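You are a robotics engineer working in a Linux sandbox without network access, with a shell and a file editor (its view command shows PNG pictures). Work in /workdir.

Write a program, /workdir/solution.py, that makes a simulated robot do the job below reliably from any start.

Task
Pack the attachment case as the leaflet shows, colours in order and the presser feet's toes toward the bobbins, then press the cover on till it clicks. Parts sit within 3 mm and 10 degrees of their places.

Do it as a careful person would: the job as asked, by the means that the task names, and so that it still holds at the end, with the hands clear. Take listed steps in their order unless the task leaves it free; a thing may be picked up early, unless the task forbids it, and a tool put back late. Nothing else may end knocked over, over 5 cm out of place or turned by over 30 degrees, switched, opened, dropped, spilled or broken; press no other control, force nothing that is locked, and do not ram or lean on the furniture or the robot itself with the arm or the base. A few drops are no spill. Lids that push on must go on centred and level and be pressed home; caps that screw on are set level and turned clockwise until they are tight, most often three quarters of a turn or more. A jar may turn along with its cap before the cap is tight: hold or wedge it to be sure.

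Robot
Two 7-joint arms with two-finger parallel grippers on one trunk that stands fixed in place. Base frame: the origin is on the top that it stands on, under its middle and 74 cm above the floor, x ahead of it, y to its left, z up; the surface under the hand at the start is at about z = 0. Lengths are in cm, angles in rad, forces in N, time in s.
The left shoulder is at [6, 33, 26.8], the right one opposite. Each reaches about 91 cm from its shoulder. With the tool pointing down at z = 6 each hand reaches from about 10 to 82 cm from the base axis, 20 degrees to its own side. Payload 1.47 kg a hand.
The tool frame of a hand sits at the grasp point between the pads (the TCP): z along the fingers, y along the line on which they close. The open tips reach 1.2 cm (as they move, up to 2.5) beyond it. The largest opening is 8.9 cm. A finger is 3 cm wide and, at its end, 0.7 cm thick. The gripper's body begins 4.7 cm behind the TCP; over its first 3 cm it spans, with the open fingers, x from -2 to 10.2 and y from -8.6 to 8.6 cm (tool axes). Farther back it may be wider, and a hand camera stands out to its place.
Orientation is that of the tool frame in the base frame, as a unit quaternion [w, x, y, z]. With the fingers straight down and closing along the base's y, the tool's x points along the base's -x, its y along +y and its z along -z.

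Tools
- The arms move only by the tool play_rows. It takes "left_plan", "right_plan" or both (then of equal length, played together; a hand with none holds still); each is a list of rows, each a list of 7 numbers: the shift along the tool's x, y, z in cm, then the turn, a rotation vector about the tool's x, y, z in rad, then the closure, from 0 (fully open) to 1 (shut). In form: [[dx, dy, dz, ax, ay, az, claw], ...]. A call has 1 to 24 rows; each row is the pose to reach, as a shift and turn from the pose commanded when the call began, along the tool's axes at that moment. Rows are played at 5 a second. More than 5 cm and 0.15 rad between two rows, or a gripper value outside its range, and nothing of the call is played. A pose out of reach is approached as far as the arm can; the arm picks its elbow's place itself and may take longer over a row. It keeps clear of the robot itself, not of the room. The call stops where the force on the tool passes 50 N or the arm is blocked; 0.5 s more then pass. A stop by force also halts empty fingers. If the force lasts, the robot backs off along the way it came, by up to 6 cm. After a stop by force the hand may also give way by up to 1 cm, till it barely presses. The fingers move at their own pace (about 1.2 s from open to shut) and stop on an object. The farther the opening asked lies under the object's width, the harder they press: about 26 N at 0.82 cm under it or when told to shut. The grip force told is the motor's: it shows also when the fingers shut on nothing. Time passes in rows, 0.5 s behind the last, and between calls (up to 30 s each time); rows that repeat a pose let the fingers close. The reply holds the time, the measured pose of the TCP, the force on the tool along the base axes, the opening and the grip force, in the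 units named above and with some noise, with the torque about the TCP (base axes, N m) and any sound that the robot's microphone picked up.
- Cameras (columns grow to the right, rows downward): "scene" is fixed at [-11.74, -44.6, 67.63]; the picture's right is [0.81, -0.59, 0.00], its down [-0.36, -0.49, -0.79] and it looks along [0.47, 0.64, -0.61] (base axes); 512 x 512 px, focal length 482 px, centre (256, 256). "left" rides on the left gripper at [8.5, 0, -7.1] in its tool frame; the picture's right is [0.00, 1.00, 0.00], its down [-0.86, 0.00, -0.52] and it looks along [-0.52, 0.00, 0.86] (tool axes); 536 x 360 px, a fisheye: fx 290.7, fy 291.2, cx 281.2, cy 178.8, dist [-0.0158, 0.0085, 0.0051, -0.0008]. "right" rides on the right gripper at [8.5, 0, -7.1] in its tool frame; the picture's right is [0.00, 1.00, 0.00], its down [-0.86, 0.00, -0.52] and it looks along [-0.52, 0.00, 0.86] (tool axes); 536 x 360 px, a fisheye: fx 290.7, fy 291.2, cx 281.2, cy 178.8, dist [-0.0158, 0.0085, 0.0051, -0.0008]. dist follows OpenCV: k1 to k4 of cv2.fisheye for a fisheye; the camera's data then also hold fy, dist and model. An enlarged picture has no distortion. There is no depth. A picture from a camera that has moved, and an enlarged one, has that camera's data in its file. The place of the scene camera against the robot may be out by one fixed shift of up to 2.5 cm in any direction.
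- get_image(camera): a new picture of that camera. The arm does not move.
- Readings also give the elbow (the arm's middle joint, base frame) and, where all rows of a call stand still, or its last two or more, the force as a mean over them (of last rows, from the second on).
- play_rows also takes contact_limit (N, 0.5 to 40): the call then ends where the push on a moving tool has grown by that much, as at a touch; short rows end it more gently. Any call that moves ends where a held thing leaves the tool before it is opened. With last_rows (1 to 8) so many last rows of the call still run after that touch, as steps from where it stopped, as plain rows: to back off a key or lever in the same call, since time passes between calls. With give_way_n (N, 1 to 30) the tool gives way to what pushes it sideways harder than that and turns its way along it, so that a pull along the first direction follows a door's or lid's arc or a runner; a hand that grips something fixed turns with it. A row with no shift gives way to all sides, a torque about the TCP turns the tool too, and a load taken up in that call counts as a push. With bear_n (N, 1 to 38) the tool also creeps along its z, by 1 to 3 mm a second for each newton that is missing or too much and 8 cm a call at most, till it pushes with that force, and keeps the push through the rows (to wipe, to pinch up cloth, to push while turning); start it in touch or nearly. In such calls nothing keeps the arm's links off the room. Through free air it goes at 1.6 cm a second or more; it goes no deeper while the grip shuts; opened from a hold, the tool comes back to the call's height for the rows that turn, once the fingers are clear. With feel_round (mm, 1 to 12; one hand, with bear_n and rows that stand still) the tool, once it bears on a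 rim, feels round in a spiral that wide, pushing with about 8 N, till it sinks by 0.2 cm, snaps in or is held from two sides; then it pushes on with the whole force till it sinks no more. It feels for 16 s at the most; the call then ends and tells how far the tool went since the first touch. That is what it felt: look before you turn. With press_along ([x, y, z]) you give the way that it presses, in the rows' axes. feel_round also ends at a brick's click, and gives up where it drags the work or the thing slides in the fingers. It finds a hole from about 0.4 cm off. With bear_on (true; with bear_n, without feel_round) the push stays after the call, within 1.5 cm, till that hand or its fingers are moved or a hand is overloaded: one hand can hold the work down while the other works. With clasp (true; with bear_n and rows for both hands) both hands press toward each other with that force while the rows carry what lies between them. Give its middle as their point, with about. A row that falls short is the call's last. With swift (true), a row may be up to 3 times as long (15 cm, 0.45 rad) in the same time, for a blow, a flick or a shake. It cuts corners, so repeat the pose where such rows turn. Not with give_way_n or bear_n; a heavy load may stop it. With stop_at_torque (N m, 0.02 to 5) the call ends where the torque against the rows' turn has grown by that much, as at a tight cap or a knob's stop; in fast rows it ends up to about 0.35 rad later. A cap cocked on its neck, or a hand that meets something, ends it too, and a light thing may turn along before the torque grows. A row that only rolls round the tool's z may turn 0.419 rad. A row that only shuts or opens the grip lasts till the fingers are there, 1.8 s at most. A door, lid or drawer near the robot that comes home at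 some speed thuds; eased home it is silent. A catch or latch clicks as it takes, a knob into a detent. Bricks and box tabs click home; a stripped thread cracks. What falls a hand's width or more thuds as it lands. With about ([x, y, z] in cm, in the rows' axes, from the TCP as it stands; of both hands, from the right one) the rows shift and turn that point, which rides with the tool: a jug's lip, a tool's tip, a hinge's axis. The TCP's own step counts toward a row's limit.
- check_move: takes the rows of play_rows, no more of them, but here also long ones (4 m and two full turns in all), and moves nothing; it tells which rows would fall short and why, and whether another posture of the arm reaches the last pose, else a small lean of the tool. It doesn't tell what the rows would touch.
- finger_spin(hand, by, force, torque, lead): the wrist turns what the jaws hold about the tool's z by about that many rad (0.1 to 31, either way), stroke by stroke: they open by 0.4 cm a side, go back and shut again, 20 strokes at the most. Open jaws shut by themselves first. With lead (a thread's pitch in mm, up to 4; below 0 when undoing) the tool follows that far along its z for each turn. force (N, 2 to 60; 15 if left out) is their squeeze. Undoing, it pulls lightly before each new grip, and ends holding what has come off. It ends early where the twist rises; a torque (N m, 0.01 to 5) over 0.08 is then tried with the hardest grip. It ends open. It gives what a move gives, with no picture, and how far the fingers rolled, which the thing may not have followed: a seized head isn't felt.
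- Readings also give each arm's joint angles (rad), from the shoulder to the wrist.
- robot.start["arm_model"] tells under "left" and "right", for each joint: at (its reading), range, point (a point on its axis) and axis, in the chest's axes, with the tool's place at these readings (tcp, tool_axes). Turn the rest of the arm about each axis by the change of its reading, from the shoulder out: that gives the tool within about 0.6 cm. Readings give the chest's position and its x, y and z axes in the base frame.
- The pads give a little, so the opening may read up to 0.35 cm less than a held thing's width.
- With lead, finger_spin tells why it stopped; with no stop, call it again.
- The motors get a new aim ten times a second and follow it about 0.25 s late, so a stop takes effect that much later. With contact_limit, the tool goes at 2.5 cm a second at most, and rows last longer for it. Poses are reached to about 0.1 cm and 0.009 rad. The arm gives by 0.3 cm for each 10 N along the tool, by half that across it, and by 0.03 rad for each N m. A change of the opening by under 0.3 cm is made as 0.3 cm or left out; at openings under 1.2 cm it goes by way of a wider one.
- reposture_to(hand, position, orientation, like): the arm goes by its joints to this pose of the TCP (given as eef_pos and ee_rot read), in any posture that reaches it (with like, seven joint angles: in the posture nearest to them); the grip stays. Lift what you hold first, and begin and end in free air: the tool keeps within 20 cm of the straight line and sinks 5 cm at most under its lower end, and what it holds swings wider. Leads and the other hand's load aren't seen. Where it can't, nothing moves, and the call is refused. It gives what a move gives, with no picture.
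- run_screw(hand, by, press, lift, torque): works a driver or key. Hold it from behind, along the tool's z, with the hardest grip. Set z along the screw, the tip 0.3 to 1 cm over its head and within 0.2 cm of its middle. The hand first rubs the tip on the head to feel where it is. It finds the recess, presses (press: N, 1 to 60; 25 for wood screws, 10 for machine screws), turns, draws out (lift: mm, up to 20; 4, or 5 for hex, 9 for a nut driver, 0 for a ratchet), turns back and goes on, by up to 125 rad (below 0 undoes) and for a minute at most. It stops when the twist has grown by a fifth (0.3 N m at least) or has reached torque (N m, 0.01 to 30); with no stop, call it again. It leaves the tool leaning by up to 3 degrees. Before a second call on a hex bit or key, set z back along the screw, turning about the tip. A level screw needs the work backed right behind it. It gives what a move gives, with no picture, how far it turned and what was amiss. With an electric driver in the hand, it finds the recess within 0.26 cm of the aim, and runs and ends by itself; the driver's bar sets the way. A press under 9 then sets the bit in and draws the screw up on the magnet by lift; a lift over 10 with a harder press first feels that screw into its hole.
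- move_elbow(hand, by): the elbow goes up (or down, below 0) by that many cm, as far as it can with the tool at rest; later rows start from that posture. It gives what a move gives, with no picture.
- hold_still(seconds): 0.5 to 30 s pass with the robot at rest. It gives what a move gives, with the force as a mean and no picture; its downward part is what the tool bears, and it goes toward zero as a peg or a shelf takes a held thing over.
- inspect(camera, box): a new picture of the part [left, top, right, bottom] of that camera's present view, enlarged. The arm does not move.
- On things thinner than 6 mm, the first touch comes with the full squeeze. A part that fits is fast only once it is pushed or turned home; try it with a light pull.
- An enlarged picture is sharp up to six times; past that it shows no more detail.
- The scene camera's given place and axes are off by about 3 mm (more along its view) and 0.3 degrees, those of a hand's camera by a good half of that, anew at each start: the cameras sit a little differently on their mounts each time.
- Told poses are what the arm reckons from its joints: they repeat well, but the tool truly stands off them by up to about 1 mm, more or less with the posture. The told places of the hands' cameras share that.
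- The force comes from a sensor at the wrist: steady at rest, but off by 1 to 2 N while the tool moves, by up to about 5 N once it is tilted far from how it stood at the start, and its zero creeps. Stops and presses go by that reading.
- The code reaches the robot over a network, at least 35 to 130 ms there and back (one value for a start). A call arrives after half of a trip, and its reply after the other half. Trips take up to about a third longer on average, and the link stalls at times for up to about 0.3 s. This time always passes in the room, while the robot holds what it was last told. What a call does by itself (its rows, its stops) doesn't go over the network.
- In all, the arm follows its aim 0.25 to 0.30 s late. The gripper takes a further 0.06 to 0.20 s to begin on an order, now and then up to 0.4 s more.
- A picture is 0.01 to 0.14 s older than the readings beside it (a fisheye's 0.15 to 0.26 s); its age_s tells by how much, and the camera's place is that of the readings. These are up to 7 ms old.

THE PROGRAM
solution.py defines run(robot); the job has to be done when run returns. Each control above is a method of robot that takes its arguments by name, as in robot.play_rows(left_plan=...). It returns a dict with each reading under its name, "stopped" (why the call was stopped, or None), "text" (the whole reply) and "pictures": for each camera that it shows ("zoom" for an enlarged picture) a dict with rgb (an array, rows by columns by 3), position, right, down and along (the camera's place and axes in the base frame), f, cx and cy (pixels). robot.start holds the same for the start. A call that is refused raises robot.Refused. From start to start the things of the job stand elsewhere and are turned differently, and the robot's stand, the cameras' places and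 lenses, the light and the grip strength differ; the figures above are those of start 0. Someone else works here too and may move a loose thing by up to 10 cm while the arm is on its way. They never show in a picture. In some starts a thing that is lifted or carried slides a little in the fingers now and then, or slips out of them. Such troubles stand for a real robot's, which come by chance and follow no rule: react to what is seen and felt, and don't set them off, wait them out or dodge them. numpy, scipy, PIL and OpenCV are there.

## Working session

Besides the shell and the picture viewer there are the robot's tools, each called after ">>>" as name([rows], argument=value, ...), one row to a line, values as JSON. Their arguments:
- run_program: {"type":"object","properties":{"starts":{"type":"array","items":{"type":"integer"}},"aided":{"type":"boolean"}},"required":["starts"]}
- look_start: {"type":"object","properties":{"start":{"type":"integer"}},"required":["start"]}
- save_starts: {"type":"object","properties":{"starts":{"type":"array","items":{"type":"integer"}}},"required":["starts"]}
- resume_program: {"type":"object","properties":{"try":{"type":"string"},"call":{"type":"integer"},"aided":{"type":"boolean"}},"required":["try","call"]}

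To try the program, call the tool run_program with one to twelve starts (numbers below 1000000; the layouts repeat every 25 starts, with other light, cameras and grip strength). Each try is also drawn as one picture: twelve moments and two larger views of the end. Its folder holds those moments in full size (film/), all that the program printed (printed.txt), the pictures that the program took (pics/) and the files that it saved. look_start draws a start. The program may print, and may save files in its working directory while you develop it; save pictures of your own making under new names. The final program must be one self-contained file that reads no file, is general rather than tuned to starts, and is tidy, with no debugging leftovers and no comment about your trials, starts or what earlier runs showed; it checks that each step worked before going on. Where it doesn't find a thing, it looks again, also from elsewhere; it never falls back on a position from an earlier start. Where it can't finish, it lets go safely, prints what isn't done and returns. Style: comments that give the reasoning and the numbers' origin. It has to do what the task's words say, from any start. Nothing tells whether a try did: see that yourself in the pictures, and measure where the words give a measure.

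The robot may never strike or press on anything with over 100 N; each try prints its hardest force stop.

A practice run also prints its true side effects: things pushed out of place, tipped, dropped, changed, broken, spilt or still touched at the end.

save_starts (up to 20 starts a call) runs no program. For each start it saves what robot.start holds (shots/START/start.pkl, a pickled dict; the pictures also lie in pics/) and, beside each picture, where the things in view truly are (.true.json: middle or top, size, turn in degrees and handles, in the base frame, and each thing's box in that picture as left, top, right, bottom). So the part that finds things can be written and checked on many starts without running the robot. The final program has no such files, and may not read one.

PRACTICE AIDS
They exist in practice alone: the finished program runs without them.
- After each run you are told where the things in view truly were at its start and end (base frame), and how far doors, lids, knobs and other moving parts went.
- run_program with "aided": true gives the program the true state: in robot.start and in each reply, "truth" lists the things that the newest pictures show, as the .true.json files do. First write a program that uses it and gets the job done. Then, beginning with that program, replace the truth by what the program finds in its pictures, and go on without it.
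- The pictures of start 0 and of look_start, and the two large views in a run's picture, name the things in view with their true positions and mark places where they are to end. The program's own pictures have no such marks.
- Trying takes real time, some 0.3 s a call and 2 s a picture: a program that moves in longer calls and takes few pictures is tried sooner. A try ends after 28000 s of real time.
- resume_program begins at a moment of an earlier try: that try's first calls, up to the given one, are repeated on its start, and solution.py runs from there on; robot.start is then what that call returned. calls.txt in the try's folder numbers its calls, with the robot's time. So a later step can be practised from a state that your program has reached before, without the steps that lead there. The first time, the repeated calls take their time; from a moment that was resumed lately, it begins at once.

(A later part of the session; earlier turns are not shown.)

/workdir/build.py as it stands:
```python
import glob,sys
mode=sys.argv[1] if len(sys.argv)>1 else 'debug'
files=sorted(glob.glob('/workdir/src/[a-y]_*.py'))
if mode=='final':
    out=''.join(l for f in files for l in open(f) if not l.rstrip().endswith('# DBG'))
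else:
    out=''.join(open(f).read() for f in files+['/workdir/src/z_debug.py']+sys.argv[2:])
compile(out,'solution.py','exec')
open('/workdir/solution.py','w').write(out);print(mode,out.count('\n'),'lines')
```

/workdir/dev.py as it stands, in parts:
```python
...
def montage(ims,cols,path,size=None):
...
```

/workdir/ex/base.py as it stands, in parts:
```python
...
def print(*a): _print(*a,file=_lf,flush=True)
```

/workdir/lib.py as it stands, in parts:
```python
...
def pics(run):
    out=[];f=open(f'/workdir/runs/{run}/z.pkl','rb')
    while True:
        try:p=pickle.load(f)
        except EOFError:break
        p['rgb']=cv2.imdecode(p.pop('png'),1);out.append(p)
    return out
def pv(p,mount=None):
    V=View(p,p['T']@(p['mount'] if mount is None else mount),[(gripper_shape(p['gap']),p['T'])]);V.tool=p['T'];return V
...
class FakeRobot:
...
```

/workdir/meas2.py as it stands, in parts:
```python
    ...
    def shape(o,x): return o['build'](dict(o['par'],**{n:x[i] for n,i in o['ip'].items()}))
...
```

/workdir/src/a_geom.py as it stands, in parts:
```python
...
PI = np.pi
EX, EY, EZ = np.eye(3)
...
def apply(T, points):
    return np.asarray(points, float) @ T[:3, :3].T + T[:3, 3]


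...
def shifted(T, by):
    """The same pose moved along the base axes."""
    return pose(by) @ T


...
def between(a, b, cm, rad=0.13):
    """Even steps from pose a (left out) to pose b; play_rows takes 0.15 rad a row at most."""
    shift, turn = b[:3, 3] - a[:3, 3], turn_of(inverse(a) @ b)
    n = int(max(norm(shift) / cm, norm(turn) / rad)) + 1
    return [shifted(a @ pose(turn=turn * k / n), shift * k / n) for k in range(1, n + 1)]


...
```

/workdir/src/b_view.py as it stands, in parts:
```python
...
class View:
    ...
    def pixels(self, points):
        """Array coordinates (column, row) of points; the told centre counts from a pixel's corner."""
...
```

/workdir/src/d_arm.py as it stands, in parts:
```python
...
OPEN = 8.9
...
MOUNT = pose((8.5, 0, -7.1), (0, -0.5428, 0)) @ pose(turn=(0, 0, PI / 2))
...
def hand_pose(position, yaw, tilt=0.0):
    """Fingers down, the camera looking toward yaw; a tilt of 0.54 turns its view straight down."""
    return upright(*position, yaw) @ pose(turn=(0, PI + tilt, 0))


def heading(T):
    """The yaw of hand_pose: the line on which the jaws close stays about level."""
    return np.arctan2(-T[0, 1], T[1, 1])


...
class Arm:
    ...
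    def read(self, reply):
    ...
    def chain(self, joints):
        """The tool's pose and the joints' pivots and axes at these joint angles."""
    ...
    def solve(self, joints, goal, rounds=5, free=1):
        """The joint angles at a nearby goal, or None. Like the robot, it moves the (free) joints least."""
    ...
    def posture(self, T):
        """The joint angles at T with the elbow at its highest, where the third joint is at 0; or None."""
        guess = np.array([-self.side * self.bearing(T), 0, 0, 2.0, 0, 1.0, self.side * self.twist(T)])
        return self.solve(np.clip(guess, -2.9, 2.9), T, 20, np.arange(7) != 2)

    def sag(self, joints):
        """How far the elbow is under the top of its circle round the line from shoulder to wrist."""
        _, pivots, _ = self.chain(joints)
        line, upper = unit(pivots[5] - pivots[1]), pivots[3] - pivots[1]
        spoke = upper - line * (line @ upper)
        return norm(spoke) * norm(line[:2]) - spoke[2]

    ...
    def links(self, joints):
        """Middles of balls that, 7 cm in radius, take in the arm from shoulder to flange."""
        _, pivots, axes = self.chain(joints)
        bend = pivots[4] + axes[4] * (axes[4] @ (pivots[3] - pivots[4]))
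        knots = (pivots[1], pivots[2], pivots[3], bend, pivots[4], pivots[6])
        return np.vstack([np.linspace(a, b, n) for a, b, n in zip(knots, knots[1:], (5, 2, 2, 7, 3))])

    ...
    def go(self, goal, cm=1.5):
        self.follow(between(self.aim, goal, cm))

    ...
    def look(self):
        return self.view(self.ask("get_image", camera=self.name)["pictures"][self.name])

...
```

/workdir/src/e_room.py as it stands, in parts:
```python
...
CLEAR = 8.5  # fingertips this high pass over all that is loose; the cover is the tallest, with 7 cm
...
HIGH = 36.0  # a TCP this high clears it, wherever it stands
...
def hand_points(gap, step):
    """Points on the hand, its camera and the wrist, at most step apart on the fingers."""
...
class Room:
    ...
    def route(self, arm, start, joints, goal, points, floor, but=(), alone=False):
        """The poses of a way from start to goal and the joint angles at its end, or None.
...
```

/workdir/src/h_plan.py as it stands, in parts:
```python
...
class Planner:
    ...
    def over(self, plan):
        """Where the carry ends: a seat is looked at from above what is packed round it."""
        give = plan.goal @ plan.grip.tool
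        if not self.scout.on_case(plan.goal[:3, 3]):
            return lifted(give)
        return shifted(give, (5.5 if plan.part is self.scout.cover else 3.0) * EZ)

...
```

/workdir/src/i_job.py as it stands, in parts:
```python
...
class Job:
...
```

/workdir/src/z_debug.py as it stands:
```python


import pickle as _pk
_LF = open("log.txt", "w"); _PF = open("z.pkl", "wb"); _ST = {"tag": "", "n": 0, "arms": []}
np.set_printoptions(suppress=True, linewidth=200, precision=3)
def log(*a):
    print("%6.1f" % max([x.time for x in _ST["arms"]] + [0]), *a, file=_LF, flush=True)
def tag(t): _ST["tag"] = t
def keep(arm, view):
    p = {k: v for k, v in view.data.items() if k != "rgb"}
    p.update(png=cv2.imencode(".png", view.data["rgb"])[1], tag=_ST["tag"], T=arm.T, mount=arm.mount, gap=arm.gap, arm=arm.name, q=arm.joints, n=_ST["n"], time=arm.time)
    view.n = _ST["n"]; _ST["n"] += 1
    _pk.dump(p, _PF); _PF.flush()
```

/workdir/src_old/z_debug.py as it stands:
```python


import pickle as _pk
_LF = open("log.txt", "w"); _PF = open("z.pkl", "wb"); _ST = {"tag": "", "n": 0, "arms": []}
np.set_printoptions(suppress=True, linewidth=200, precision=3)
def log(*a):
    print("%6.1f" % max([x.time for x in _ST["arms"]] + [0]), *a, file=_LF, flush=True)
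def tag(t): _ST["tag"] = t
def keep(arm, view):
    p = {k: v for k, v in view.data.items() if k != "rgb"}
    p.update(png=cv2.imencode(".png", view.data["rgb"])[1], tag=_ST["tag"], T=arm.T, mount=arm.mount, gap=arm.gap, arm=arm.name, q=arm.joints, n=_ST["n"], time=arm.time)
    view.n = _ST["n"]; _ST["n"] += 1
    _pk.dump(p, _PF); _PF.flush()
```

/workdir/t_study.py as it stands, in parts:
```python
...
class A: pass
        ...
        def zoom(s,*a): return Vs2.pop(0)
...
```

```bash
cd /workdir && grep -v "^   \|speck" runs/023_start23/log.txt | cut -c1-260 | head -40
```

```text
  28.9 cover fit 0.75 [18.005  9.514 -0.028] [-0.003 -0.025  0.21 ]
  34.6 elbow right 1.51 0.91 [-0.234 -0.935  0.271  2.436  0.229  1.335 -0.04 ] [-0.134 -0.915  0.215]
  37.1 elbow right 1.88 1.06 [-0.096 -0.92   0.314  2.426  0.216  1.311  0.112] [ 0.033 -0.892  0.241]
  40.0 elbow right 2.79 0.82 [-0.145 -0.883  0.415  2.372  0.143  1.363  0.641] [ 0.154 -0.806  0.241]
  42.6 elbow right 1.63 0.99 [-0.023 -0.728  0.398  2.274 -0.024  1.459  1.26 ] [ 0.101 -0.698  0.321]
  44.4 leaflet 0.86347085 [50.582 -7.714] -89.48529487663473
  44.4 survey 4 [ -inf -109.] [73.5 48. ] 
  44.4 clutter 6 (array([  32. , -108.5,    0. ]), array([ 56. , -78.5,  27. ]))
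  44.4 == red bobbin [ 23.53 -57.18   0.45]
  44.4 rollout failed ('ik', 7, 21, array([-0.64, -0.48,  0.13,  3.08,  0.11,  0.54,  1.08]))
  44.4 rollout failed ('ik', 7, 21, array([-0.64, -0.48,  0.13,  3.08,  0.11,  0.54,  1.08]))
  44.4 rollout failed ('ik', 7, 21, array([-0.65, -0.48,  0.13,  3.08,  0.12,  0.54,  1.11]))
  44.4 rollout failed ('ik', 7, 21, array([-0.65, -0.48,  0.14,  3.08,  0.13,  0.54,  1.16]))
  44.4 rollout failed ('room', array([ 5. , 25.3,  9.6, 27.3, 74.8]), array([8.5, 8.5, 8.5, 8.5, 8.5]))
  44.4 rollout failed ('room', array([ 7.1, 25.3,  9.6, 26.1, 74.8]), array([8.5, 8.5, 8.5, 8.5, 8.5]))
  44.4 rollout failed ('room', array([ 4.1, 25.3,  9.6, 28.3, 74.8]), array([8.5, 8.5, 8.5, 8.5, 8.5]))
  44.4 rollout failed ('room', array([ 4.6, 25.3,  9.6, 27.2, 74.8]), array([8.5, 8.5, 8.5, 8.5, 8.5]))
  44.4 rollout failed ('room', array([ 1.8, 25.3,  9.6, 31.3, 74.8]), array([8.5, 8.5, 8.5, 8.5, 8.5]))
  44.4 rollout failed ('room', array([ 3.7, 25.3,  9.6, 31.3, 74.8]), array([8.5, 8.5, 8.5, 8.5, 8.5]))
  44.4 rollout failed ('room', array([ 1.6, 25.3,  9.6, 31.3, 74.8]), array([8.5, 8.5, 8.5, 8.5, 8.5]))
  44.4 rollout failed ('room', array([ 0.6, 25.3,  9.6, 31.3, 74.8]), array([8.5, 8.5, 8.5, 8.5, 8.5]))
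  44.4 rollout failed ('room', array([ 5.8, 25.3,  9.6, 21.8, 74.8]), array([8.5, 8.5, 8.5, 8.5, 8.5]))
  44.4 rollout failed ('room', array([ 7.7, 25.3,  9.6, 20.7, 74.8]), array([8.5, 8.5, 8.5, 8.5, 8.5]))
  44.4 no route left [45.7 -7.6 36. ] [35.4 39.  14. ] [ 0.944  0.209 -0.103  1.447 -0.126  1.358  0.864]
  52.1 left STOP stopped in row 16 (left hand): the arm was blocked (forearm on something outside); the commanded pose is now the measured one HEARD None at [45.78 27.21 35.65] gap 8.89 F [ 0.5  0.2 -0.1]
  52.1 MISHAP red bobbin the move was stopped: stopped in row 16 (left hand): the arm was blocked (forearm on something outside); the commanded pose is now the measured one
  52.1 rollout failed ('room', array([  5.8,  25.3,  41.2,  31.6, 108.3]), array([8.5, 8.5, 8.5, 8.5, 8.5]))
  52.1 rollout failed ('room', array([  5.9,  25.3,  41.2,  31.6, 108.3]), array([8.5, 8.5, 8.5, 8.5, 8.5]))
  52.1 rollout failed ('room', array([  5.8,  25.3,  41.2,  31.6, 108.3]), array([8.5, 8.5, 8.5, 8.5, 8.5]))
  52.1 rollout failed ('room', array([  5.8,  25.3,  41.2,  31.6, 108.3]), array([8.5, 8.5, 8.5, 8.5, 8.5]))
  52.1 rollout failed ('room', array([  4.5,  25.3,  40.7,  32.2, 106.9]), array([8.5, 8.5, 8.5, 8.5, 8.5]))
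  52.1 rollout failed ('room', array([  4.5,  25.3,  40.7,  32.2, 106.9]), array([8.5, 8.5, 8.5, 8.5, 8.5]))
  52.1 rollout failed ('room', array([  4.6,  25.3,  40.6,  32.2, 106.9]), array([8.5, 8.5, 8.5, 8.5, 8.5]))
  52.1 rollout failed ('room', array([  4.4,  25.3,  40.6,  32.2, 106.9]), array([8.5, 8.5, 8.5, 8.5, 8.5]))
  52.1 rollout failed ('room', array([  1. ,  25.3,  37.5,  32.3, 102.5]), array([8.5, 8.5, 8.5, 8.5, 8.5]))
  52.1 rollout failed ('room', array([  1. ,  25.3,  37.5,  32.3, 102.5]), array([8.5, 8.5, 8.5, 8.5, 8.5]))
  52.1 no route left [45.8 27.2 35.6] [35.4 39.  14. ] [ 0.646 -0.284 -0.421  1.937 -0.12   1.464  0.143]
  53.6 parked left -0.1 40 36.0
  54.6 elbow right 1.27 0.57 [-0.105 -0.579  0.468  2.135 -0.038  1.623  1.854] [ 0.096 -0.534  0.333]
  57.4 case fit 24 0.89 [ 35.947 -16.501   0.115] [-0.007  0.006 -0.001]
```

```bash
cd /workdir && grep -l reposture ex/*.py src_old/* 2>/dev/null; grep -n "reposture" -B2 -A6 ex/*.py | cut -c1-200 | head -50; sed -n 20,34p runs/023_start23/calls.txt | cut -c1-250; grep -c blocked runs/0[12]*/log.txt | grep -v ":0"
```

```text
20 21.5 s inspect
21 22.5 s check_move
22 27.1 s play_rows
23 28.9 s play_rows
24 29.0 s get_image
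25 29.3 s inspect
26 29.5 s inspect
27 30.6 s check_move
28 33.6 s play_rows
29 34.6 s move_elbow
30 35.8 s play_rows
31 36.0 s get_image
32 37.1 s move_elbow
33 37.3 s check_move
34 38.9 s play_rows
runs/012_start21/log.txt:1
runs/023_start23/log.txt:2
```

```bash
cd /workdir && cat > tmp.py <<'EOF'
from lib import *
ims=[]
for s in (6,12):
    P=pics('023_start%d'%s)[:30]
    W=[p for p in P if p['rgb'].shape[0]==360][:6]
    for p in W:
        print(s,p['n'],p['arm'],p['tag'],p['T'][:3,3].round(1),round(heading(p['T']),2))
        ims.append(p['rgb'])
montage(ims,3,'v/a.png',(402,270))
EOF
python tmp.py
```

```text
6 0 left start [46.2 -1.6 28.8] -0.0
6 1 right start [ 41.5 -48.8  24.7] -0.0
6 2 left survey [46.2 -1.6 36. ] 3.14
6 17 right survey [ 41.5 -48.8  36. ] -3.14
6 19 right survey [ 34.  -23.   35.9] 3.14
6 20 right survey [ 34. -23.  36.] 1.57
12 0 left start [46.3 -0.7 29. ] -0.0
12 1 right start [ 41.6 -45.5  32.5] -0.0
12 2 left survey [46.3 -0.7 36. ] -3.14
12 18 right survey [ 41.6 -45.4  35.9] 3.14
12 20 right survey [ 34. -23.  36.] -3.14
12 21 right survey [ 34. -23.  36.] 1.57
```

View /workdir/v/a.png

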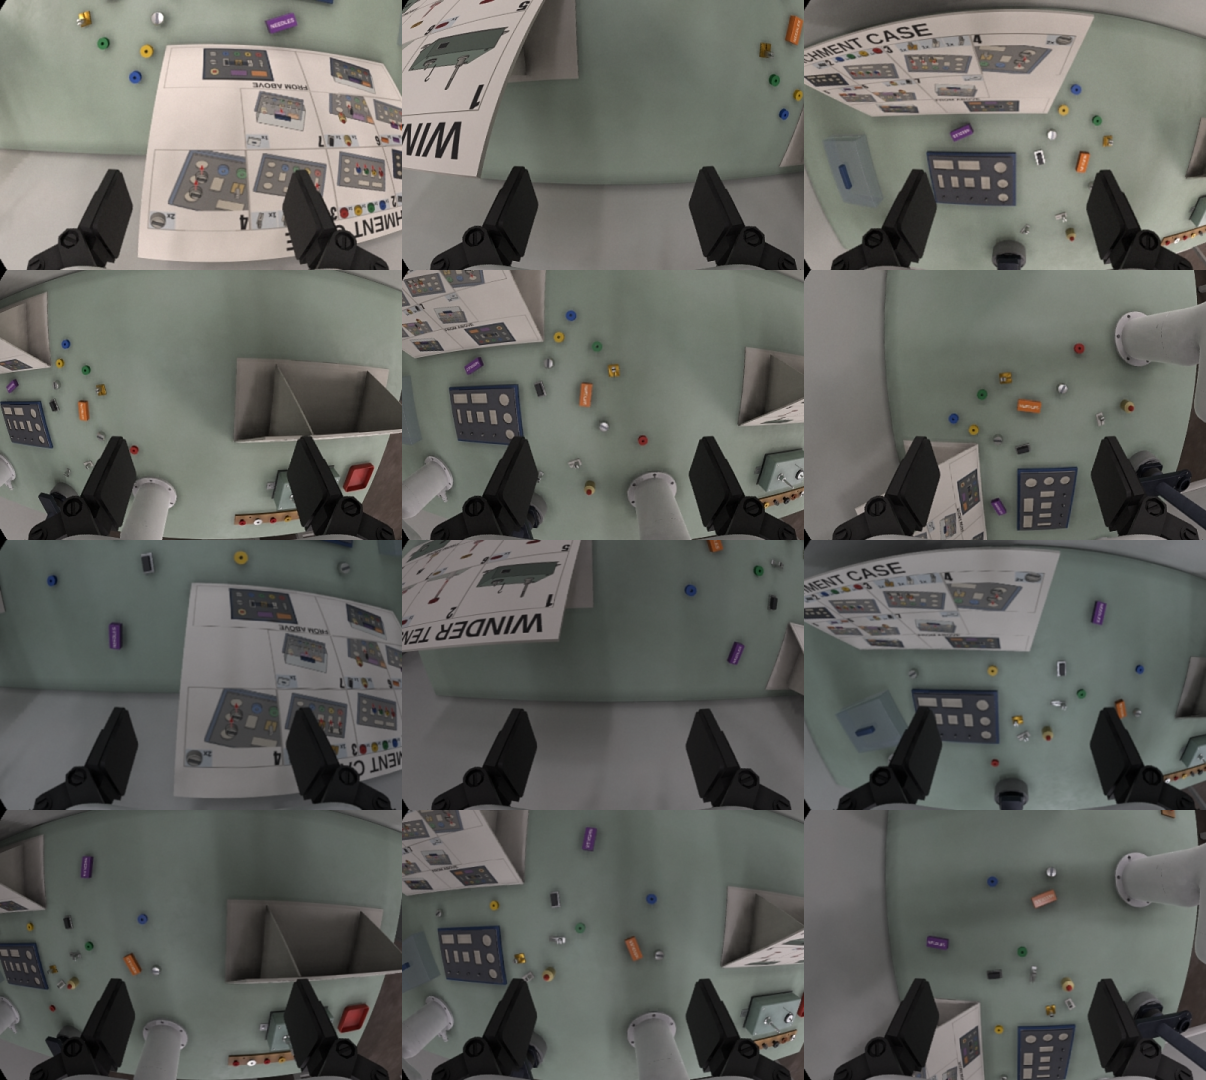

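```bash
cd /workdir && cat > tmp.py <<'EOF'
from lib import *
lib_keep=None
R=FakeRobot(23); arms=[Arm(R,'left'),Arm(R,'right')]; a=arms[0]
room=Room(arms,[]); room.high=np.array([73.5,48.]); room.low[1]=-109
q=np.array([0.944,0.209,-0.103,1.447,-0.126,1.358,0.864]); T=a.chain(q)[0]
arms[1].joints=np.array([0.101,-0.698,0.321,2.274,-0.024,1.459,1.26])
goal=a.over(a.shoulder*(1,1,0)+(40*np.cos(-.1),40*np.sin(-.1),HIGH),0,0)
rows,end=room.route(a,T,q,goal,hand_points(OPEN,1.0),CLEAR)
for T in rows:
    q=a.solve(q,T); print(T[:3,3].round(1),q.round(2),'sag %.2f'%a.sag(q),'ymax %.1f'%a.links(q)[:,1].max(), a.chain(q)[1][3].round(1))
q=np.array([0.646,-0.284,-0.421,1.937,-0.12,1.464,0.143]); print('real',a.chain(q)[0][:3,3],a.sag(q),a.links(q)[:,1].max(),a.chain(q)[1][3]); print(a.links(q).round(1))
EOF
python tmp.py; sed -n 36,52p runs/023_start23/calls.txt; grep -n blocked runs/012_start21/log.txt | cut -c1-400
```

```text
[45.6 -5.1 36. ] [ 0.92  0.15 -0.11  1.53 -0.11  1.34  0.81] sag 0.00 ymax 33.0 [12.1 25.9 55. ]
[45.7 -2.7 36. ] [ 0.9   0.09 -0.13  1.6  -0.1   1.33  0.75] sag 0.00 ymax 33.0 [11.3 27.3 55.5]
[45.7 -0.2 36. ] [ 0.88  0.04 -0.14  1.66 -0.09  1.33  0.69] sag 0.00 ymax 33.0 [10.5 28.7 55.9]
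[45.7  2.2 36. ] [ 0.86 -0.01 -0.16  1.71 -0.09  1.33  0.64] sag 0.00 ymax 33.3 [ 9.7 29.9 56.2]
[45.7  4.6 36. ] [ 0.84 -0.06 -0.18  1.76 -0.08  1.33  0.59] sag 0.00 ymax 34.3 [ 9.  31.1 56.4]
[45.7  7.1 36. ] [ 0.82 -0.1  -0.2   1.8  -0.08  1.34  0.53] sag 0.01 ymax 35.1 [ 8.2 32.1 56.5]
[45.7  9.5 36. ] [ 0.8  -0.14 -0.22  1.83 -0.08  1.35  0.48] sag 0.01 ymax 35.9 [ 7.5 33.1 56.5]
[45.7 12.  36. ] [ 0.78 -0.17 -0.25  1.86 -0.08  1.36  0.43] sag 0.03 ymax 36.6 [ 6.9 33.9 56.5]
[45.7 14.4 36. ] [ 0.76 -0.2  -0.28  1.89 -0.08  1.38  0.39] sag 0.05 ymax 37.1 [ 6.3 34.7 56.5]
[45.7 16.8 36. ] [ 0.74 -0.23 -0.3   1.91 -0.09  1.39  0.34] sag 0.07 ymax 37.5 [ 5.7 35.4 56.5]
[45.7 19.3 36. ] [ 0.73 -0.25 -0.33  1.92 -0.1   1.41  0.29] sag 0.10 ymax 37.9 [ 5.2 35.9 56.4]
[45.7 21.7 36. ] [ 0.71 -0.27 -0.36  1.93 -0.1   1.43  0.25] sag 0.14 ymax 38.1 [ 4.8 36.4 56.4]
[45.8 24.1 36. ] [ 0.69 -0.28 -0.39  1.94 -0.11  1.44  0.21] sag 0.18 ymax 38.2 [ 4.5 36.8 56.3]
[45.8 26.6 36. ] [ 0.67 -0.29 -0.42  1.94 -0.12  1.46  0.16] sag 0.23 ymax 38.2 [ 4.2 37.1 56.2]
[45.8 29.  36. ] [ 0.65 -0.3  -0.46  1.93 -0.13  1.48  0.12] sag 0.27 ymax 38.2 [ 4.1 37.3 56.2]
real [45.79  27.262 35.658] 0.21153717498035185 37.964404351624324 [ 4.376 36.909 56.273]
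[[ 6.  33.  26.8]
 [ 4.3 34.3 33.8]
 [ 2.7 35.5 40.9]
 [ 1.1 36.7 47.9]
 [-0.6 38.  54.9]
 [-0.6 38.  54.9]
 [ 4.4 36.9 56.3]
 [ 4.4 36.9 56.3]
 [ 5.4 37.6 63.9]
 [ 5.4 37.6 63.9]
 [10.9 36.2 63.3]
 [16.4 34.7 62.7]
 [21.9 33.3 62.1]
 [27.4 31.9 61.5]
 [32.9 30.5 60.9]
 [38.4 29.1 60.3]
 [38.4 29.1 60.3]
 [42.1 28.1 55.5]
 [45.8 27.2 50.6]]
36 41.6 s play_rows
37 42.6 s move_elbow
38 44.4 s play_rows
39 44.5 s get_image
40 44.7 s inspect
41 45.3 s inspect
42 47.6 s check_move
43 52.1 s play_rows
44 52.6 s check_move
45 53.6 s play_rows
46 54.6 s move_elbow
47 54.8 s check_move
48 57.4 s play_rows
49 57.5 s inspect
50 57.7 s check_move
51 60.3 s play_rows
52 60.4 s inspect
10:  18.7 left STOP stopped in row 12 (left hand): the arm was blocked (forearm on something outside); the commanded pose is now the measured one HEARD  at [34.97 16.23 35.91] gap 8.87 F [ 0.3  0.5 -0.4]
```

View /workdir/runs/023_start23/film.png

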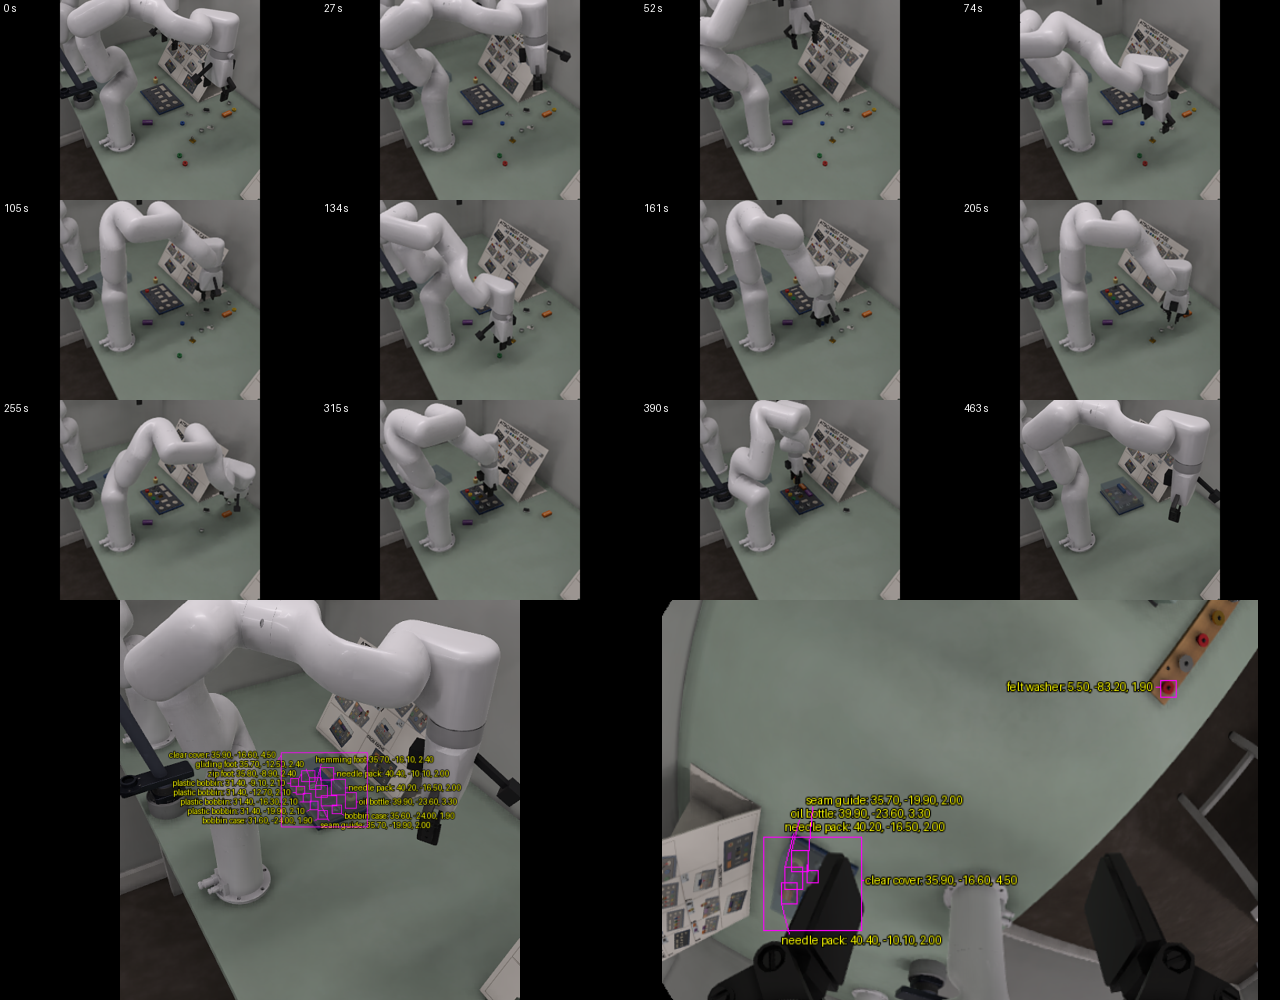

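```bash
cd /workdir && sed -n 1,14p runs/012_start21/log.txt | cut -c1-330; ls runs/023_start23 runs/023_start23/film
```

```text
   2.0 right [-1.075 -0.473  0.433  2.065  0.19   1.511  2.443] -2.636932314319469
   3.2 right [-0.75  -0.428  0.194  2.068  0.079  1.494  2.557] -2.6372042016441997 [ 36.97 -49.94  35.97]
   3.2 check {'stopped': None, 'text': 'every row is in reach', 'every row is in reach': ''}
   6.6 right pred [-0.207 -0.606  0.535  2.13   0.004  1.629  1.831] got [-0.208 -0.606  0.534  2.128  0.003  1.628  1.827]
  10.3 right pred [ 0.35  -0.856  0.054  2.433 -0.075  1.286  0.399] got [ 0.358 -0.857  0.049  2.435 -0.08   1.285  0.407]
  14.0 right pred [ 0.951 -0.827 -0.531  2.283 -0.121  1.459 -1.055] got [ 0.941 -0.826 -0.527  2.283 -0.115  1.457 -1.059]
  14.0 left [ 0.792  0.148  0.112  1.484 -0.016  1.51  -2.236] -2.2481925839811674
  15.0 left [ 0.792  0.148  0.112  1.484 -0.016  1.51  -2.236] -2.2481925839811674 [38.43 -7.33 36.  ]
  15.0 check {'stopped': None, 'text': 'every row is in reach', 'every row is in reach': ''}
  18.7 left STOP stopped in row 12 (left hand): the arm was blocked (forearm on something outside); the commanded pose is now the measured one HEARD  at [34.97 16.23 35.91] gap 8.87 F [ 0.3  0.5 -0.4]
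runs/023_start23:
calls.txt
film
film.png
log.txt
pics
printed.txt
solution.py
z.pkl

runs/023_start23/film:
00_0s.png
01_27s.png
02_52s.png
03_74s.png
04_105s.png
05_134s.png
06_161s.png
07_205s.png
08_255s.png
09_315s.png
10_390s.png
11_463s.png
```

```bash
cd /workdir && cat > ex/up.py <<'EOF'

def run(robot):
    job = Job(robot); L, R = job.arms
    for arm in job.arms: arm.go(shifted(arm.T, (HIGH - arm.T[2, 3]) * EZ), 4.5)
    R.go(hand_pose((35, -45, 36), 0), 3)
    for i, (yaw, tilt) in enumerate(((PI / 2, -0.5), (PI / 2, -1.1), (PI / 4, -1.1), (0, -1.1), (3 * PI / 4, -0.9))):
        try:
            L.go(hand_pose((40, 30, 40), yaw, tilt), 3)
        except Mishap as e: log("mis", e)
        tag("up"); L.look(); log(L.T[:3, 3], L.joints)
    L.go(hand_pose((40, 25, 30), PI / 2, 0), 3)
    for k in range(2):
        log("before", L.joints, L.sag(L.joints), L.T[:3, 3])
        top = L.posture(L.T)
        if k: top = L.solve(top + np.array([-0.4, 0, 0.4, 0, 0, 0, 0]), L.T, 20, np.arange(7) != 2)
        q = Rotation.from_matrix(L.T[:3, :3]).as_quat()[[3, 0, 1, 2]]
        r = robot.reposture_to(hand="left", position=list(L.T[:3, 3]), orientation=list(q), like=list(top)); L.read(r)
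        log("after", top, L.joints, L.sag(L.joints), L.T[:3, 3], r["text"][:300])
EOF
python build.py debug ex/up.py
```

```text
debug 2419 lines
```

>>> run_program(starts=[0])

```text
start 0: the program ran to its end; ended at 25 s after 16 calls; force stops 0; side effects: none; picture: runs/024_start0/film.png
truly, at the start (base frame, cm): plastic bobbin middle [36.2, -18.1, 0.5], turned 48.0 degrees; plastic bobbin middle [29.9, 2.7, 0.5], turned 133.0 degrees; plastic bobbin middle [46.7, 11.9, 0.5], turned -155.0 degrees; plastic bobbin middle [24.0, 1.7, 0.5], turned 100.0 degrees; bobbin case middle [44.3, 5.8, 0.7], turned 122.0 degrees; bobbin case middle [47.4, -13.8, 0.7], turned -128.0 degrees; zip foot middle [17.0, 4.8, 1.2], turned -97.0 degrees; gliding foot middle [46.0, -2.3, 1.2], turned 130.0 degrees; hemming foot middle [24.0, -2.8, 1.2], turned 7.0 degrees; needle pack middle [51.3, 2.5, 0.8], turned -14.0 degrees; needle pack middle [38.4, 3.2, 0.8], turned 155.0 degrees; oil bottle middle [40.4, -5.6, 2.1], turned -32.0 degrees; seam guide middle [58.2, -9.1, 0.8], turned -10.0 degrees; clear cover middle [37.6, 55.6, 3.5], turned -94.0 degrees; attachment case middle [36.0, 23.5, 1.3], turned -90.0 degrees; case leaflet middle [62.3, 29.6, 13.3], turned -90.0 degrees
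truly, at the end (base frame, cm): plastic bobbin middle [36.2, -18.1, 0.5], turned 48.0 degrees; plastic bobbin middle [29.9, 2.7, 0.5], turned 133.0 degrees; plastic bobbin middle [46.7, 11.9, 0.5], turned -155.0 degrees; plastic bobbin middle [24.0, 1.7, 0.5], turned 100.0 degrees; bobbin case middle [44.3, 5.8, 0.7], turned 122.0 degrees; bobbin case middle [47.4, -13.8, 0.7], turned -128.0 degrees; zip foot middle [17.0, 4.8, 1.2], turned -97.0 degrees; gliding foot middle [46.0, -2.3, 1.2], turned 130.0 degrees; hemming foot middle [24.0, -2.8, 1.2], turned 7.0 degrees; needle pack middle [51.3, 2.5, 0.8], turned -14.0 degrees; needle pack middle [38.4, 3.2, 0.8], turned 155.0 degrees; oil bottle middle [40.4, -5.6, 2.1], turned -32.0 degrees; seam guide middle [58.2, -9.1, 0.8], turned -10.0 degrees; clear cover middle [37.6, 55.6, 3.5], turned -94.0 degrees; attachment case middle [36.0, 23.5, 1.3], turned -90.0 degrees; case leaflet middle [62.3, 29.6, 13.3], turned -90.0 degrees
```

```bash
cd /workdir && cat runs/024_start0/log.txt | cut -c1-500; cat > tmp.py <<'EOF'
from lib import *
P=pics('024_start0'); montage([np.clip(p['rgb']*1.3,0,255).astype(np.uint8) for p in P],2,'v/a.png')
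EOF
python tmp.py
```

```text
   8.8 [40.01 30.04 40.04] [ 0.305 -0.339  0.096  1.936 -0.436  1.735 -1.206]
  10.8 [40.05 29.93 39.99] [ 0.344 -0.152  0.319  1.984 -0.838  1.979 -0.995]
  13.1 [40.   29.98 39.97] [ 0.548 -0.775  0.133  2.548 -1.035  1.335 -1.457]
  15.5 [40.05 29.98 39.96] [ 0.784 -1.388 -0.421  2.838 -1.229  0.85  -2.196]
  20.2 [40.   29.99 39.99] [ 0.222  0.188  0.183  1.442 -0.45   2.334 -0.539]
  23.1 before [ 0.237 -0.443 -0.003  2.258 -0.003  1.323 -1.333] 3.168136399267496e-05 [39.99 25.01 30.05]
  24.0 after [ 0.232 -0.443  0.     2.259 -0.002  1.324 -1.337] [ 0.236 -0.443 -0.003  2.258 -0.003  1.325 -1.333] 3.1681363989122246e-05 [40.   25.01 30.07] time: 24.0
left_eef_pos: [40.0, 25.01, 30.07]
left_ee_rot: [-0.001, 0.708, -0.706, 0.0]
left_contact_force: [0.1, -0.1, -0.2]
left_ft_torque: [0.02, 0.01, 0.0]
left_finger_gap: 8.87
left_grip_force: 0.0
left_joint angles: [0.236, -0.443, -0.003, 2.258, -0.003, 1.325, -1.333]
left_elbow: [-1.61, 34.7
  24.0 before [ 0.236 -0.443 -0.003  2.258 -0.003  1.325 -1.333] 3.1681363989122246e-05 [40.   25.01 30.07]
  25.3 after [-0.266 -0.488  0.4    2.254  0.187  1.344 -1.518] [-0.244 -0.482  0.382  2.251  0.178  1.347 -1.51 ] 0.5539544068816546 [39.97 24.99 30.13] time: 25.3
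left_eef_pos: [39.97, 24.99, 30.13]
left_ee_rot: [0.001, 0.708, -0.707, -0.001]
left_contact_force: [-0.1, -0.1, 0.0]
left_ft_torque: [0.02, -0.02, 0.0]
left_finger_gap: 8.87
left_grip_force: 0.0
left_joint angles: [-0.244, -0.482, 0.382, 2.251, 0.178, 1.347, -1.51]
left_elbow: [-2.52, 28
```

View /workdir/v/a.png

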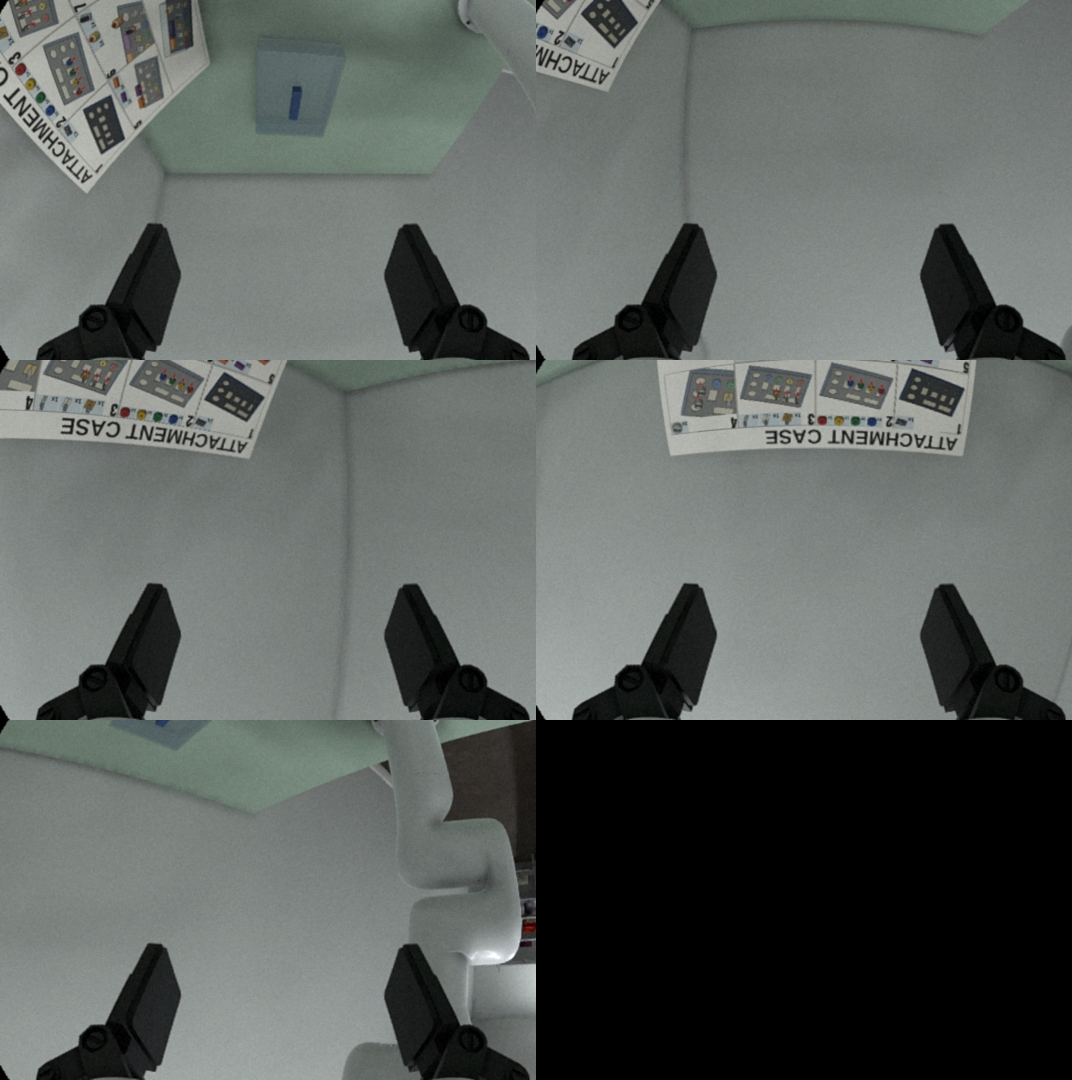

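```bash
cd /workdir && cat > ex/up.py <<'EOF'

def run(robot):
    job = Job(robot); L, R = job.arms
    for arm in job.arms: arm.go(shifted(arm.T, (HIGH - arm.T[2, 3]) * EZ), 4.5)
    R.go(hand_pose((42, -25, 45), 1.0, -0.3), 3)
    R.go(hand_pose((42, -18, 56), 2.18, -1.0), 3)
    for bearing, reach, z in ((-0.96, 28, 14), (-0.96, 36, 14), (-0.3, 34, 14), (0.6, 40, 14), (1.1, 40, 14)):
        T = L.over(L.shoulder * (1, 1, 0) + (reach * np.cos(bearing), reach * np.sin(bearing), z), 2.6, 0)
        L.go(T, 3)
        q = Rotation.from_matrix(T[:3, :3]).as_quat()[[3, 0, 1, 2]]
        L.read(robot.reposture_to(hand="left", position=list(T[:3, 3]), orientation=list(q), like=list(L.posture(T))))
        tag(("arm", L.joints)); R.zoom(L.shoulder + (10 * np.cos(bearing), 10 * np.sin(bearing), 15), 32); log(L.joints)
EOF
python build.py debug ex/up.py
```

```text
debug 2413 lines
```

>>> run_program(starts=[0])

```text
start 0: the program crashed; ended at 8 s after 4 calls; force stops 0; side effects: none; picture: runs/025_start0/film.png
truly, at the start (base frame, cm): plastic bobbin middle [36.2, -18.1, 0.5], turned 48.0 degrees; plastic bobbin middle [29.9, 2.7, 0.5], turned 133.0 degrees; plastic bobbin middle [46.7, 11.9, 0.5], turned -155.0 degrees; plastic bobbin middle [24.0, 1.7, 0.5], turned 100.0 degrees; bobbin case middle [44.3, 5.8, 0.7], turned 122.0 degrees; bobbin case middle [47.4, -13.8, 0.7], turned -128.0 degrees; zip foot middle [17.0, 4.8, 1.2], turned -97.0 degrees; gliding foot middle [46.0, -2.3, 1.2], turned 130.0 degrees; hemming foot middle [24.0, -2.8, 1.2], turned 7.0 degrees; needle pack middle [51.3, 2.5, 0.8], turned -14.0 degrees; needle pack middle [38.4, 3.2, 0.8], turned 155.0 degrees; oil bottle middle [40.4, -5.6, 2.1], turned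 -32.0 degrees; seam guide middle [58.2, -9.1, 0.8], turned -10.0 degrees; clear cover middle [37.6, 55.6, 3.5], turned -94.0 degrees; attachment case middle [36.0, 23.5, 1.3], turned -90.0 degrees; case leaflet middle [62.3, 29.6, 13.3], turned -90.0 degrees
truly, at the end (base frame, cm): plastic bobbin middle [36.2, -18.1, 0.5], turned 48.0 degrees; plastic bobbin middle [29.9, 2.7, 0.5], turned 133.0 degrees; plastic bobbin middle [46.7, 11.9, 0.5], turned -155.0 degrees; plastic bobbin middle [24.0, 1.7, 0.5], turned 100.0 degrees; bobbin case middle [44.3, 5.8, 0.7], turned 122.0 degrees; bobbin case middle [47.4, -13.8, 0.7], turned -128.0 degrees; zip foot middle [17.0, 4.8, 1.2], turned -97.0 degrees; gliding foot middle [46.0, -2.3, 1.2], turned 130.0 degrees; hemming foot middle [24.0, -2.8, 1.2], turned 7.0 degrees; needle pack middle [51.3, 2.5, 0.8], turned -14.0 degrees; needle pack middle [38.4, 3.2, 0.8], turned 155.0 degrees; oil bottle middle [40.4, -5.6, 2.1], turned -32.0 degrees; seam guide middle [58.2, -9.1, 0.8], turned -10.0 degrees; clear cover middle [37.6, 55.6, 3.5], turned -94.0 degrees; attachment case middle [36.0, 23.5, 1.3], turned -90.0 degrees; case leaflet middle [62.3, 29.6, 13.3], turned -90.0 degrees
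Traceback (most recent call last):
  File "solution.py", line 2407, in run
    R.go(hand_pose((42, -18, 56), 2.18, -1.0), 3)
    ~~~~^^^^^^^^^^^^^^^^^^^^^^^^^^^^^^^^^^^^^^^^^
  File "solution.py", line 855, in go
    self.follow(between(self.aim, goal, cm))
    ~~~~~~~~~~~^^^^^^^^^^^^^^^^^^^^^^^^^^^^^
  File "solution.py", line 841, in follow
    raise Mishap("the arm fell short of its goal")
<run_path>.Mishap: the arm fell short of its goal
```

```bash
cd /workdir && cat > tmp.py <<'EOF'
from lib import *
R=FakeRobot(0); L,A=Arm(R,'left'),Arm(R,'right')
print(A.limits)
for pos,yaw,tilt in (((35,-5,50),2.2,-1.0),((32,0,50),2.3,-1.1),((35,-5,45),2.2,-1.2),((40,-10,50),2.2,-1.1),((30,-5,56),2.1,-1.0)):
    q=A.joints; T0=shifted(A.T,10*EZ); ok=True
    for T in between(A.T,T0,3)+between(T0,hand_pose(pos,yaw,tilt),3):
        q=A.solve(q,T,10)
        if q is None: ok=False;break
    print(pos,yaw,tilt,q, T[:3,3].round(1),apply(T,MOUNT[:3,3]).round(1))
EOF
python tmp.py
```

```text
[[-3.054 -2.025 -1.7   -0.052 -3.054 -1.658 -3.054]
 [ 3.054  2.059  1.7    3.159  3.054  3.107  3.054]]
(35, -5, 50) 2.2 -1.0 None [ 38.8 -14.8  41.4] [ 32.6 -23.3  44.9]
(32, 0, 50) 2.3 -1.1 None [ 37.8 -13.3  41.1] [ 31.5 -21.7  44.5]
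(35, -5, 45) 2.2 -1.2 None [ 38.6 -14.3  39.7] [ 32.6 -23.3  42. ]
(40, -10, 50) 2.2 -1.1 None [ 40.8 -17.   41.1] [ 34.1 -25.2  44.5]
(30, -5, 56) 2.1 -1.0 None [ 36.2 -13.9  44.8] [ 30.5 -22.9  47.6]
```

```bash
cd /workdir && cat > tmp.py <<'EOF'
from lib import *
R=FakeRobot(0); L,A=Arm(R,'left'),Arm(R,'right')
for pos,yaw,tilt in (((35,-5,50),2.2,-1.0),((32,0,50),2.3,-1.1),((35,-5,45),2.2,-1.2),((40,-10,50),2.2,-1.1),((30,-5,56),2.1,-1.0)):
    q=A.joints; T0=shifted(A.T,10*EZ); ok=True; K=[A.T,T0,hand_pose(T0[:3,3],-1.9),hand_pose(T0[:3,3],2.6),hand_pose(pos,yaw,tilt)]
    for T in sum((between(a,b,3) for a,b in zip(K,K[1:])),[]):
        q=A.solve(q,T,10)
        if q is None: ok=False;break
    print(pos,yaw,tilt,q, T[:3,3].round(1),apply(T,MOUNT[:3,3]).round(1))
EOF
python tmp.py
```

```text
(35, -5, 50) 2.2 -1.0 [ 0.685 -0.147 -0.415  1.696  0.914  1.873  1.38 ] [35. -5. 50.] [ 41.2 -13.5  46.7]
(32, 0, 50) 2.3 -1.1 [ 0.737 -0.114 -0.362  1.724  1.021  1.859  1.363] [32.  0. 50.] [38.8 -7.6 45.6]
(35, -5, 45) 2.2 -1.2 [ 0.68  -0.14  -0.468  1.918  1.039  1.848  1.206] [35. -5. 45.] [ 40.7 -12.8  39.7]
(40, -10, 50) 2.2 -1.1 [ 0.575  0.037 -0.548  1.55   1.031  2.094  1.257] [ 40. -10.  50.] [ 46.  -18.2  45.6]
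(30, -5, 56) 2.1 -1.0 [ 0.694 -0.34  -0.335  1.735  0.907  1.798  1.613] [30. -5. 56.] [ 35.3 -14.1  52.7]
```

```bash
cd /workdir && python - <<'EOF'
s=open('ex/up.py').read()
s=s.replace("""    R.go(hand_pose((42, -25, 45), 1.0, -0.3), 3)
    R.go(hand_pose((42, -18, 56), 2.18, -1.0), 3)
""","""    for yaw in (-1.9, 2.6): R.go(hand_pose((41, -21, 36), yaw), 3)
    R.go(hand_pose((37, -10, 54), 2.2, -1.1), 3)
""")
open('ex/up.py','w').write(s)
EOF
python build.py debug ex/up.py
```

```text
debug 2413 lines
```

>>> run_program(starts=[0])

```text
start 0: the program ran to its end; ended at 37 s after 20 calls; force stops 0; side effects: none; picture: runs/026_start0/film.png
truly, at the start (base frame, cm): plastic bobbin middle [36.2, -18.1, 0.5], turned 48.0 degrees; plastic bobbin middle [29.9, 2.7, 0.5], turned 133.0 degrees; plastic bobbin middle [46.7, 11.9, 0.5], turned -155.0 degrees; plastic bobbin middle [24.0, 1.7, 0.5], turned 100.0 degrees; bobbin case middle [44.3, 5.8, 0.7], turned 122.0 degrees; bobbin case middle [47.4, -13.8, 0.7], turned -128.0 degrees; zip foot middle [17.0, 4.8, 1.2], turned -97.0 degrees; gliding foot middle [46.0, -2.3, 1.2], turned 130.0 degrees; hemming foot middle [24.0, -2.8, 1.2], turned 7.0 degrees; needle pack middle [51.3, 2.5, 0.8], turned -14.0 degrees; needle pack middle [38.4, 3.2, 0.8], turned 155.0 degrees; oil bottle middle [40.4, -5.6, 2.1], turned -32.0 degrees; seam guide middle [58.2, -9.1, 0.8], turned -10.0 degrees; clear cover middle [37.6, 55.6, 3.5], turned -94.0 degrees; attachment case middle [36.0, 23.5, 1.3], turned -90.0 degrees; case leaflet middle [62.3, 29.6, 13.3], turned -90.0 degrees
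truly, at the end (base frame, cm): plastic bobbin middle [36.2, -18.1, 0.5], turned 48.0 degrees; plastic bobbin middle [29.9, 2.7, 0.5], turned 133.0 degrees; plastic bobbin middle [46.7, 11.9, 0.5], turned -155.0 degrees; plastic bobbin middle [24.0, 1.7, 0.5], turned 100.0 degrees; bobbin case middle [44.3, 5.8, 0.7], turned 122.0 degrees; bobbin case middle [47.4, -13.8, 0.7], turned -128.0 degrees; zip foot middle [17.0, 4.8, 1.2], turned -97.0 degrees; gliding foot middle [46.0, -2.3, 1.2], turned 130.0 degrees; hemming foot middle [24.0, -2.8, 1.2], turned 7.0 degrees; needle pack middle [51.3, 2.5, 0.8], turned -14.0 degrees; needle pack middle [38.4, 3.2, 0.8], turned 155.0 degrees; oil bottle middle [40.4, -5.6, 2.1], turned -32.0 degrees; seam guide middle [58.2, -9.1, 0.8], turned -10.0 degrees; clear cover middle [37.6, 55.6, 3.5], turned -94.0 degrees
```

```bash
cd /workdir && cat > tmp.py <<'EOF'
from lib import *
R=FakeRobot(0); L=Arm(R,'left')
P=pics('026_start0'); ims=[]
for p in P:
    V=pv(p); q=p['tag'][1]; im=np.clip((p['rgb'].astype(float)-40)*1.9,0,255).astype(np.uint8).copy()
    _,piv,ax=L.chain(q)
    for b in L.links(q):
        u=V.pixels(b); cv2.circle(im,tuple(int(x) for x in u),2,(255,0,0),-1)
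    for j in (1,3,5):
        for k in range(-12,13,2):
            u=V.pixels(piv[j]+k*ax[j]); cv2.circle(im,tuple(int(x) for x in u),1 if k%10 else 3,(0,0,255) if k<0 else (0,160,0),-1)
    ims.append(im); print(im.shape,q)
montage(ims,3,'v/a.png')
EOF
python tmp.py
```

```text
(536, 536, 3) [ 0.984 -0.557 -0.024  2.817 -0.019  0.88   2.616]
(536, 536, 3) [ 0.972 -0.239 -0.01   2.566 -0.005  0.815  2.602]
(536, 536, 3) [ 0.271 -0.314  0.03   2.634  0.012  0.819  2.592]
(536, 536, 3) [-0.59  -0.105 -0.007  2.429 -0.007  0.819  2.604]
(536, 536, 3) [-0.997 -0.106 -0.105  2.433 -0.009  0.813  2.608]
```

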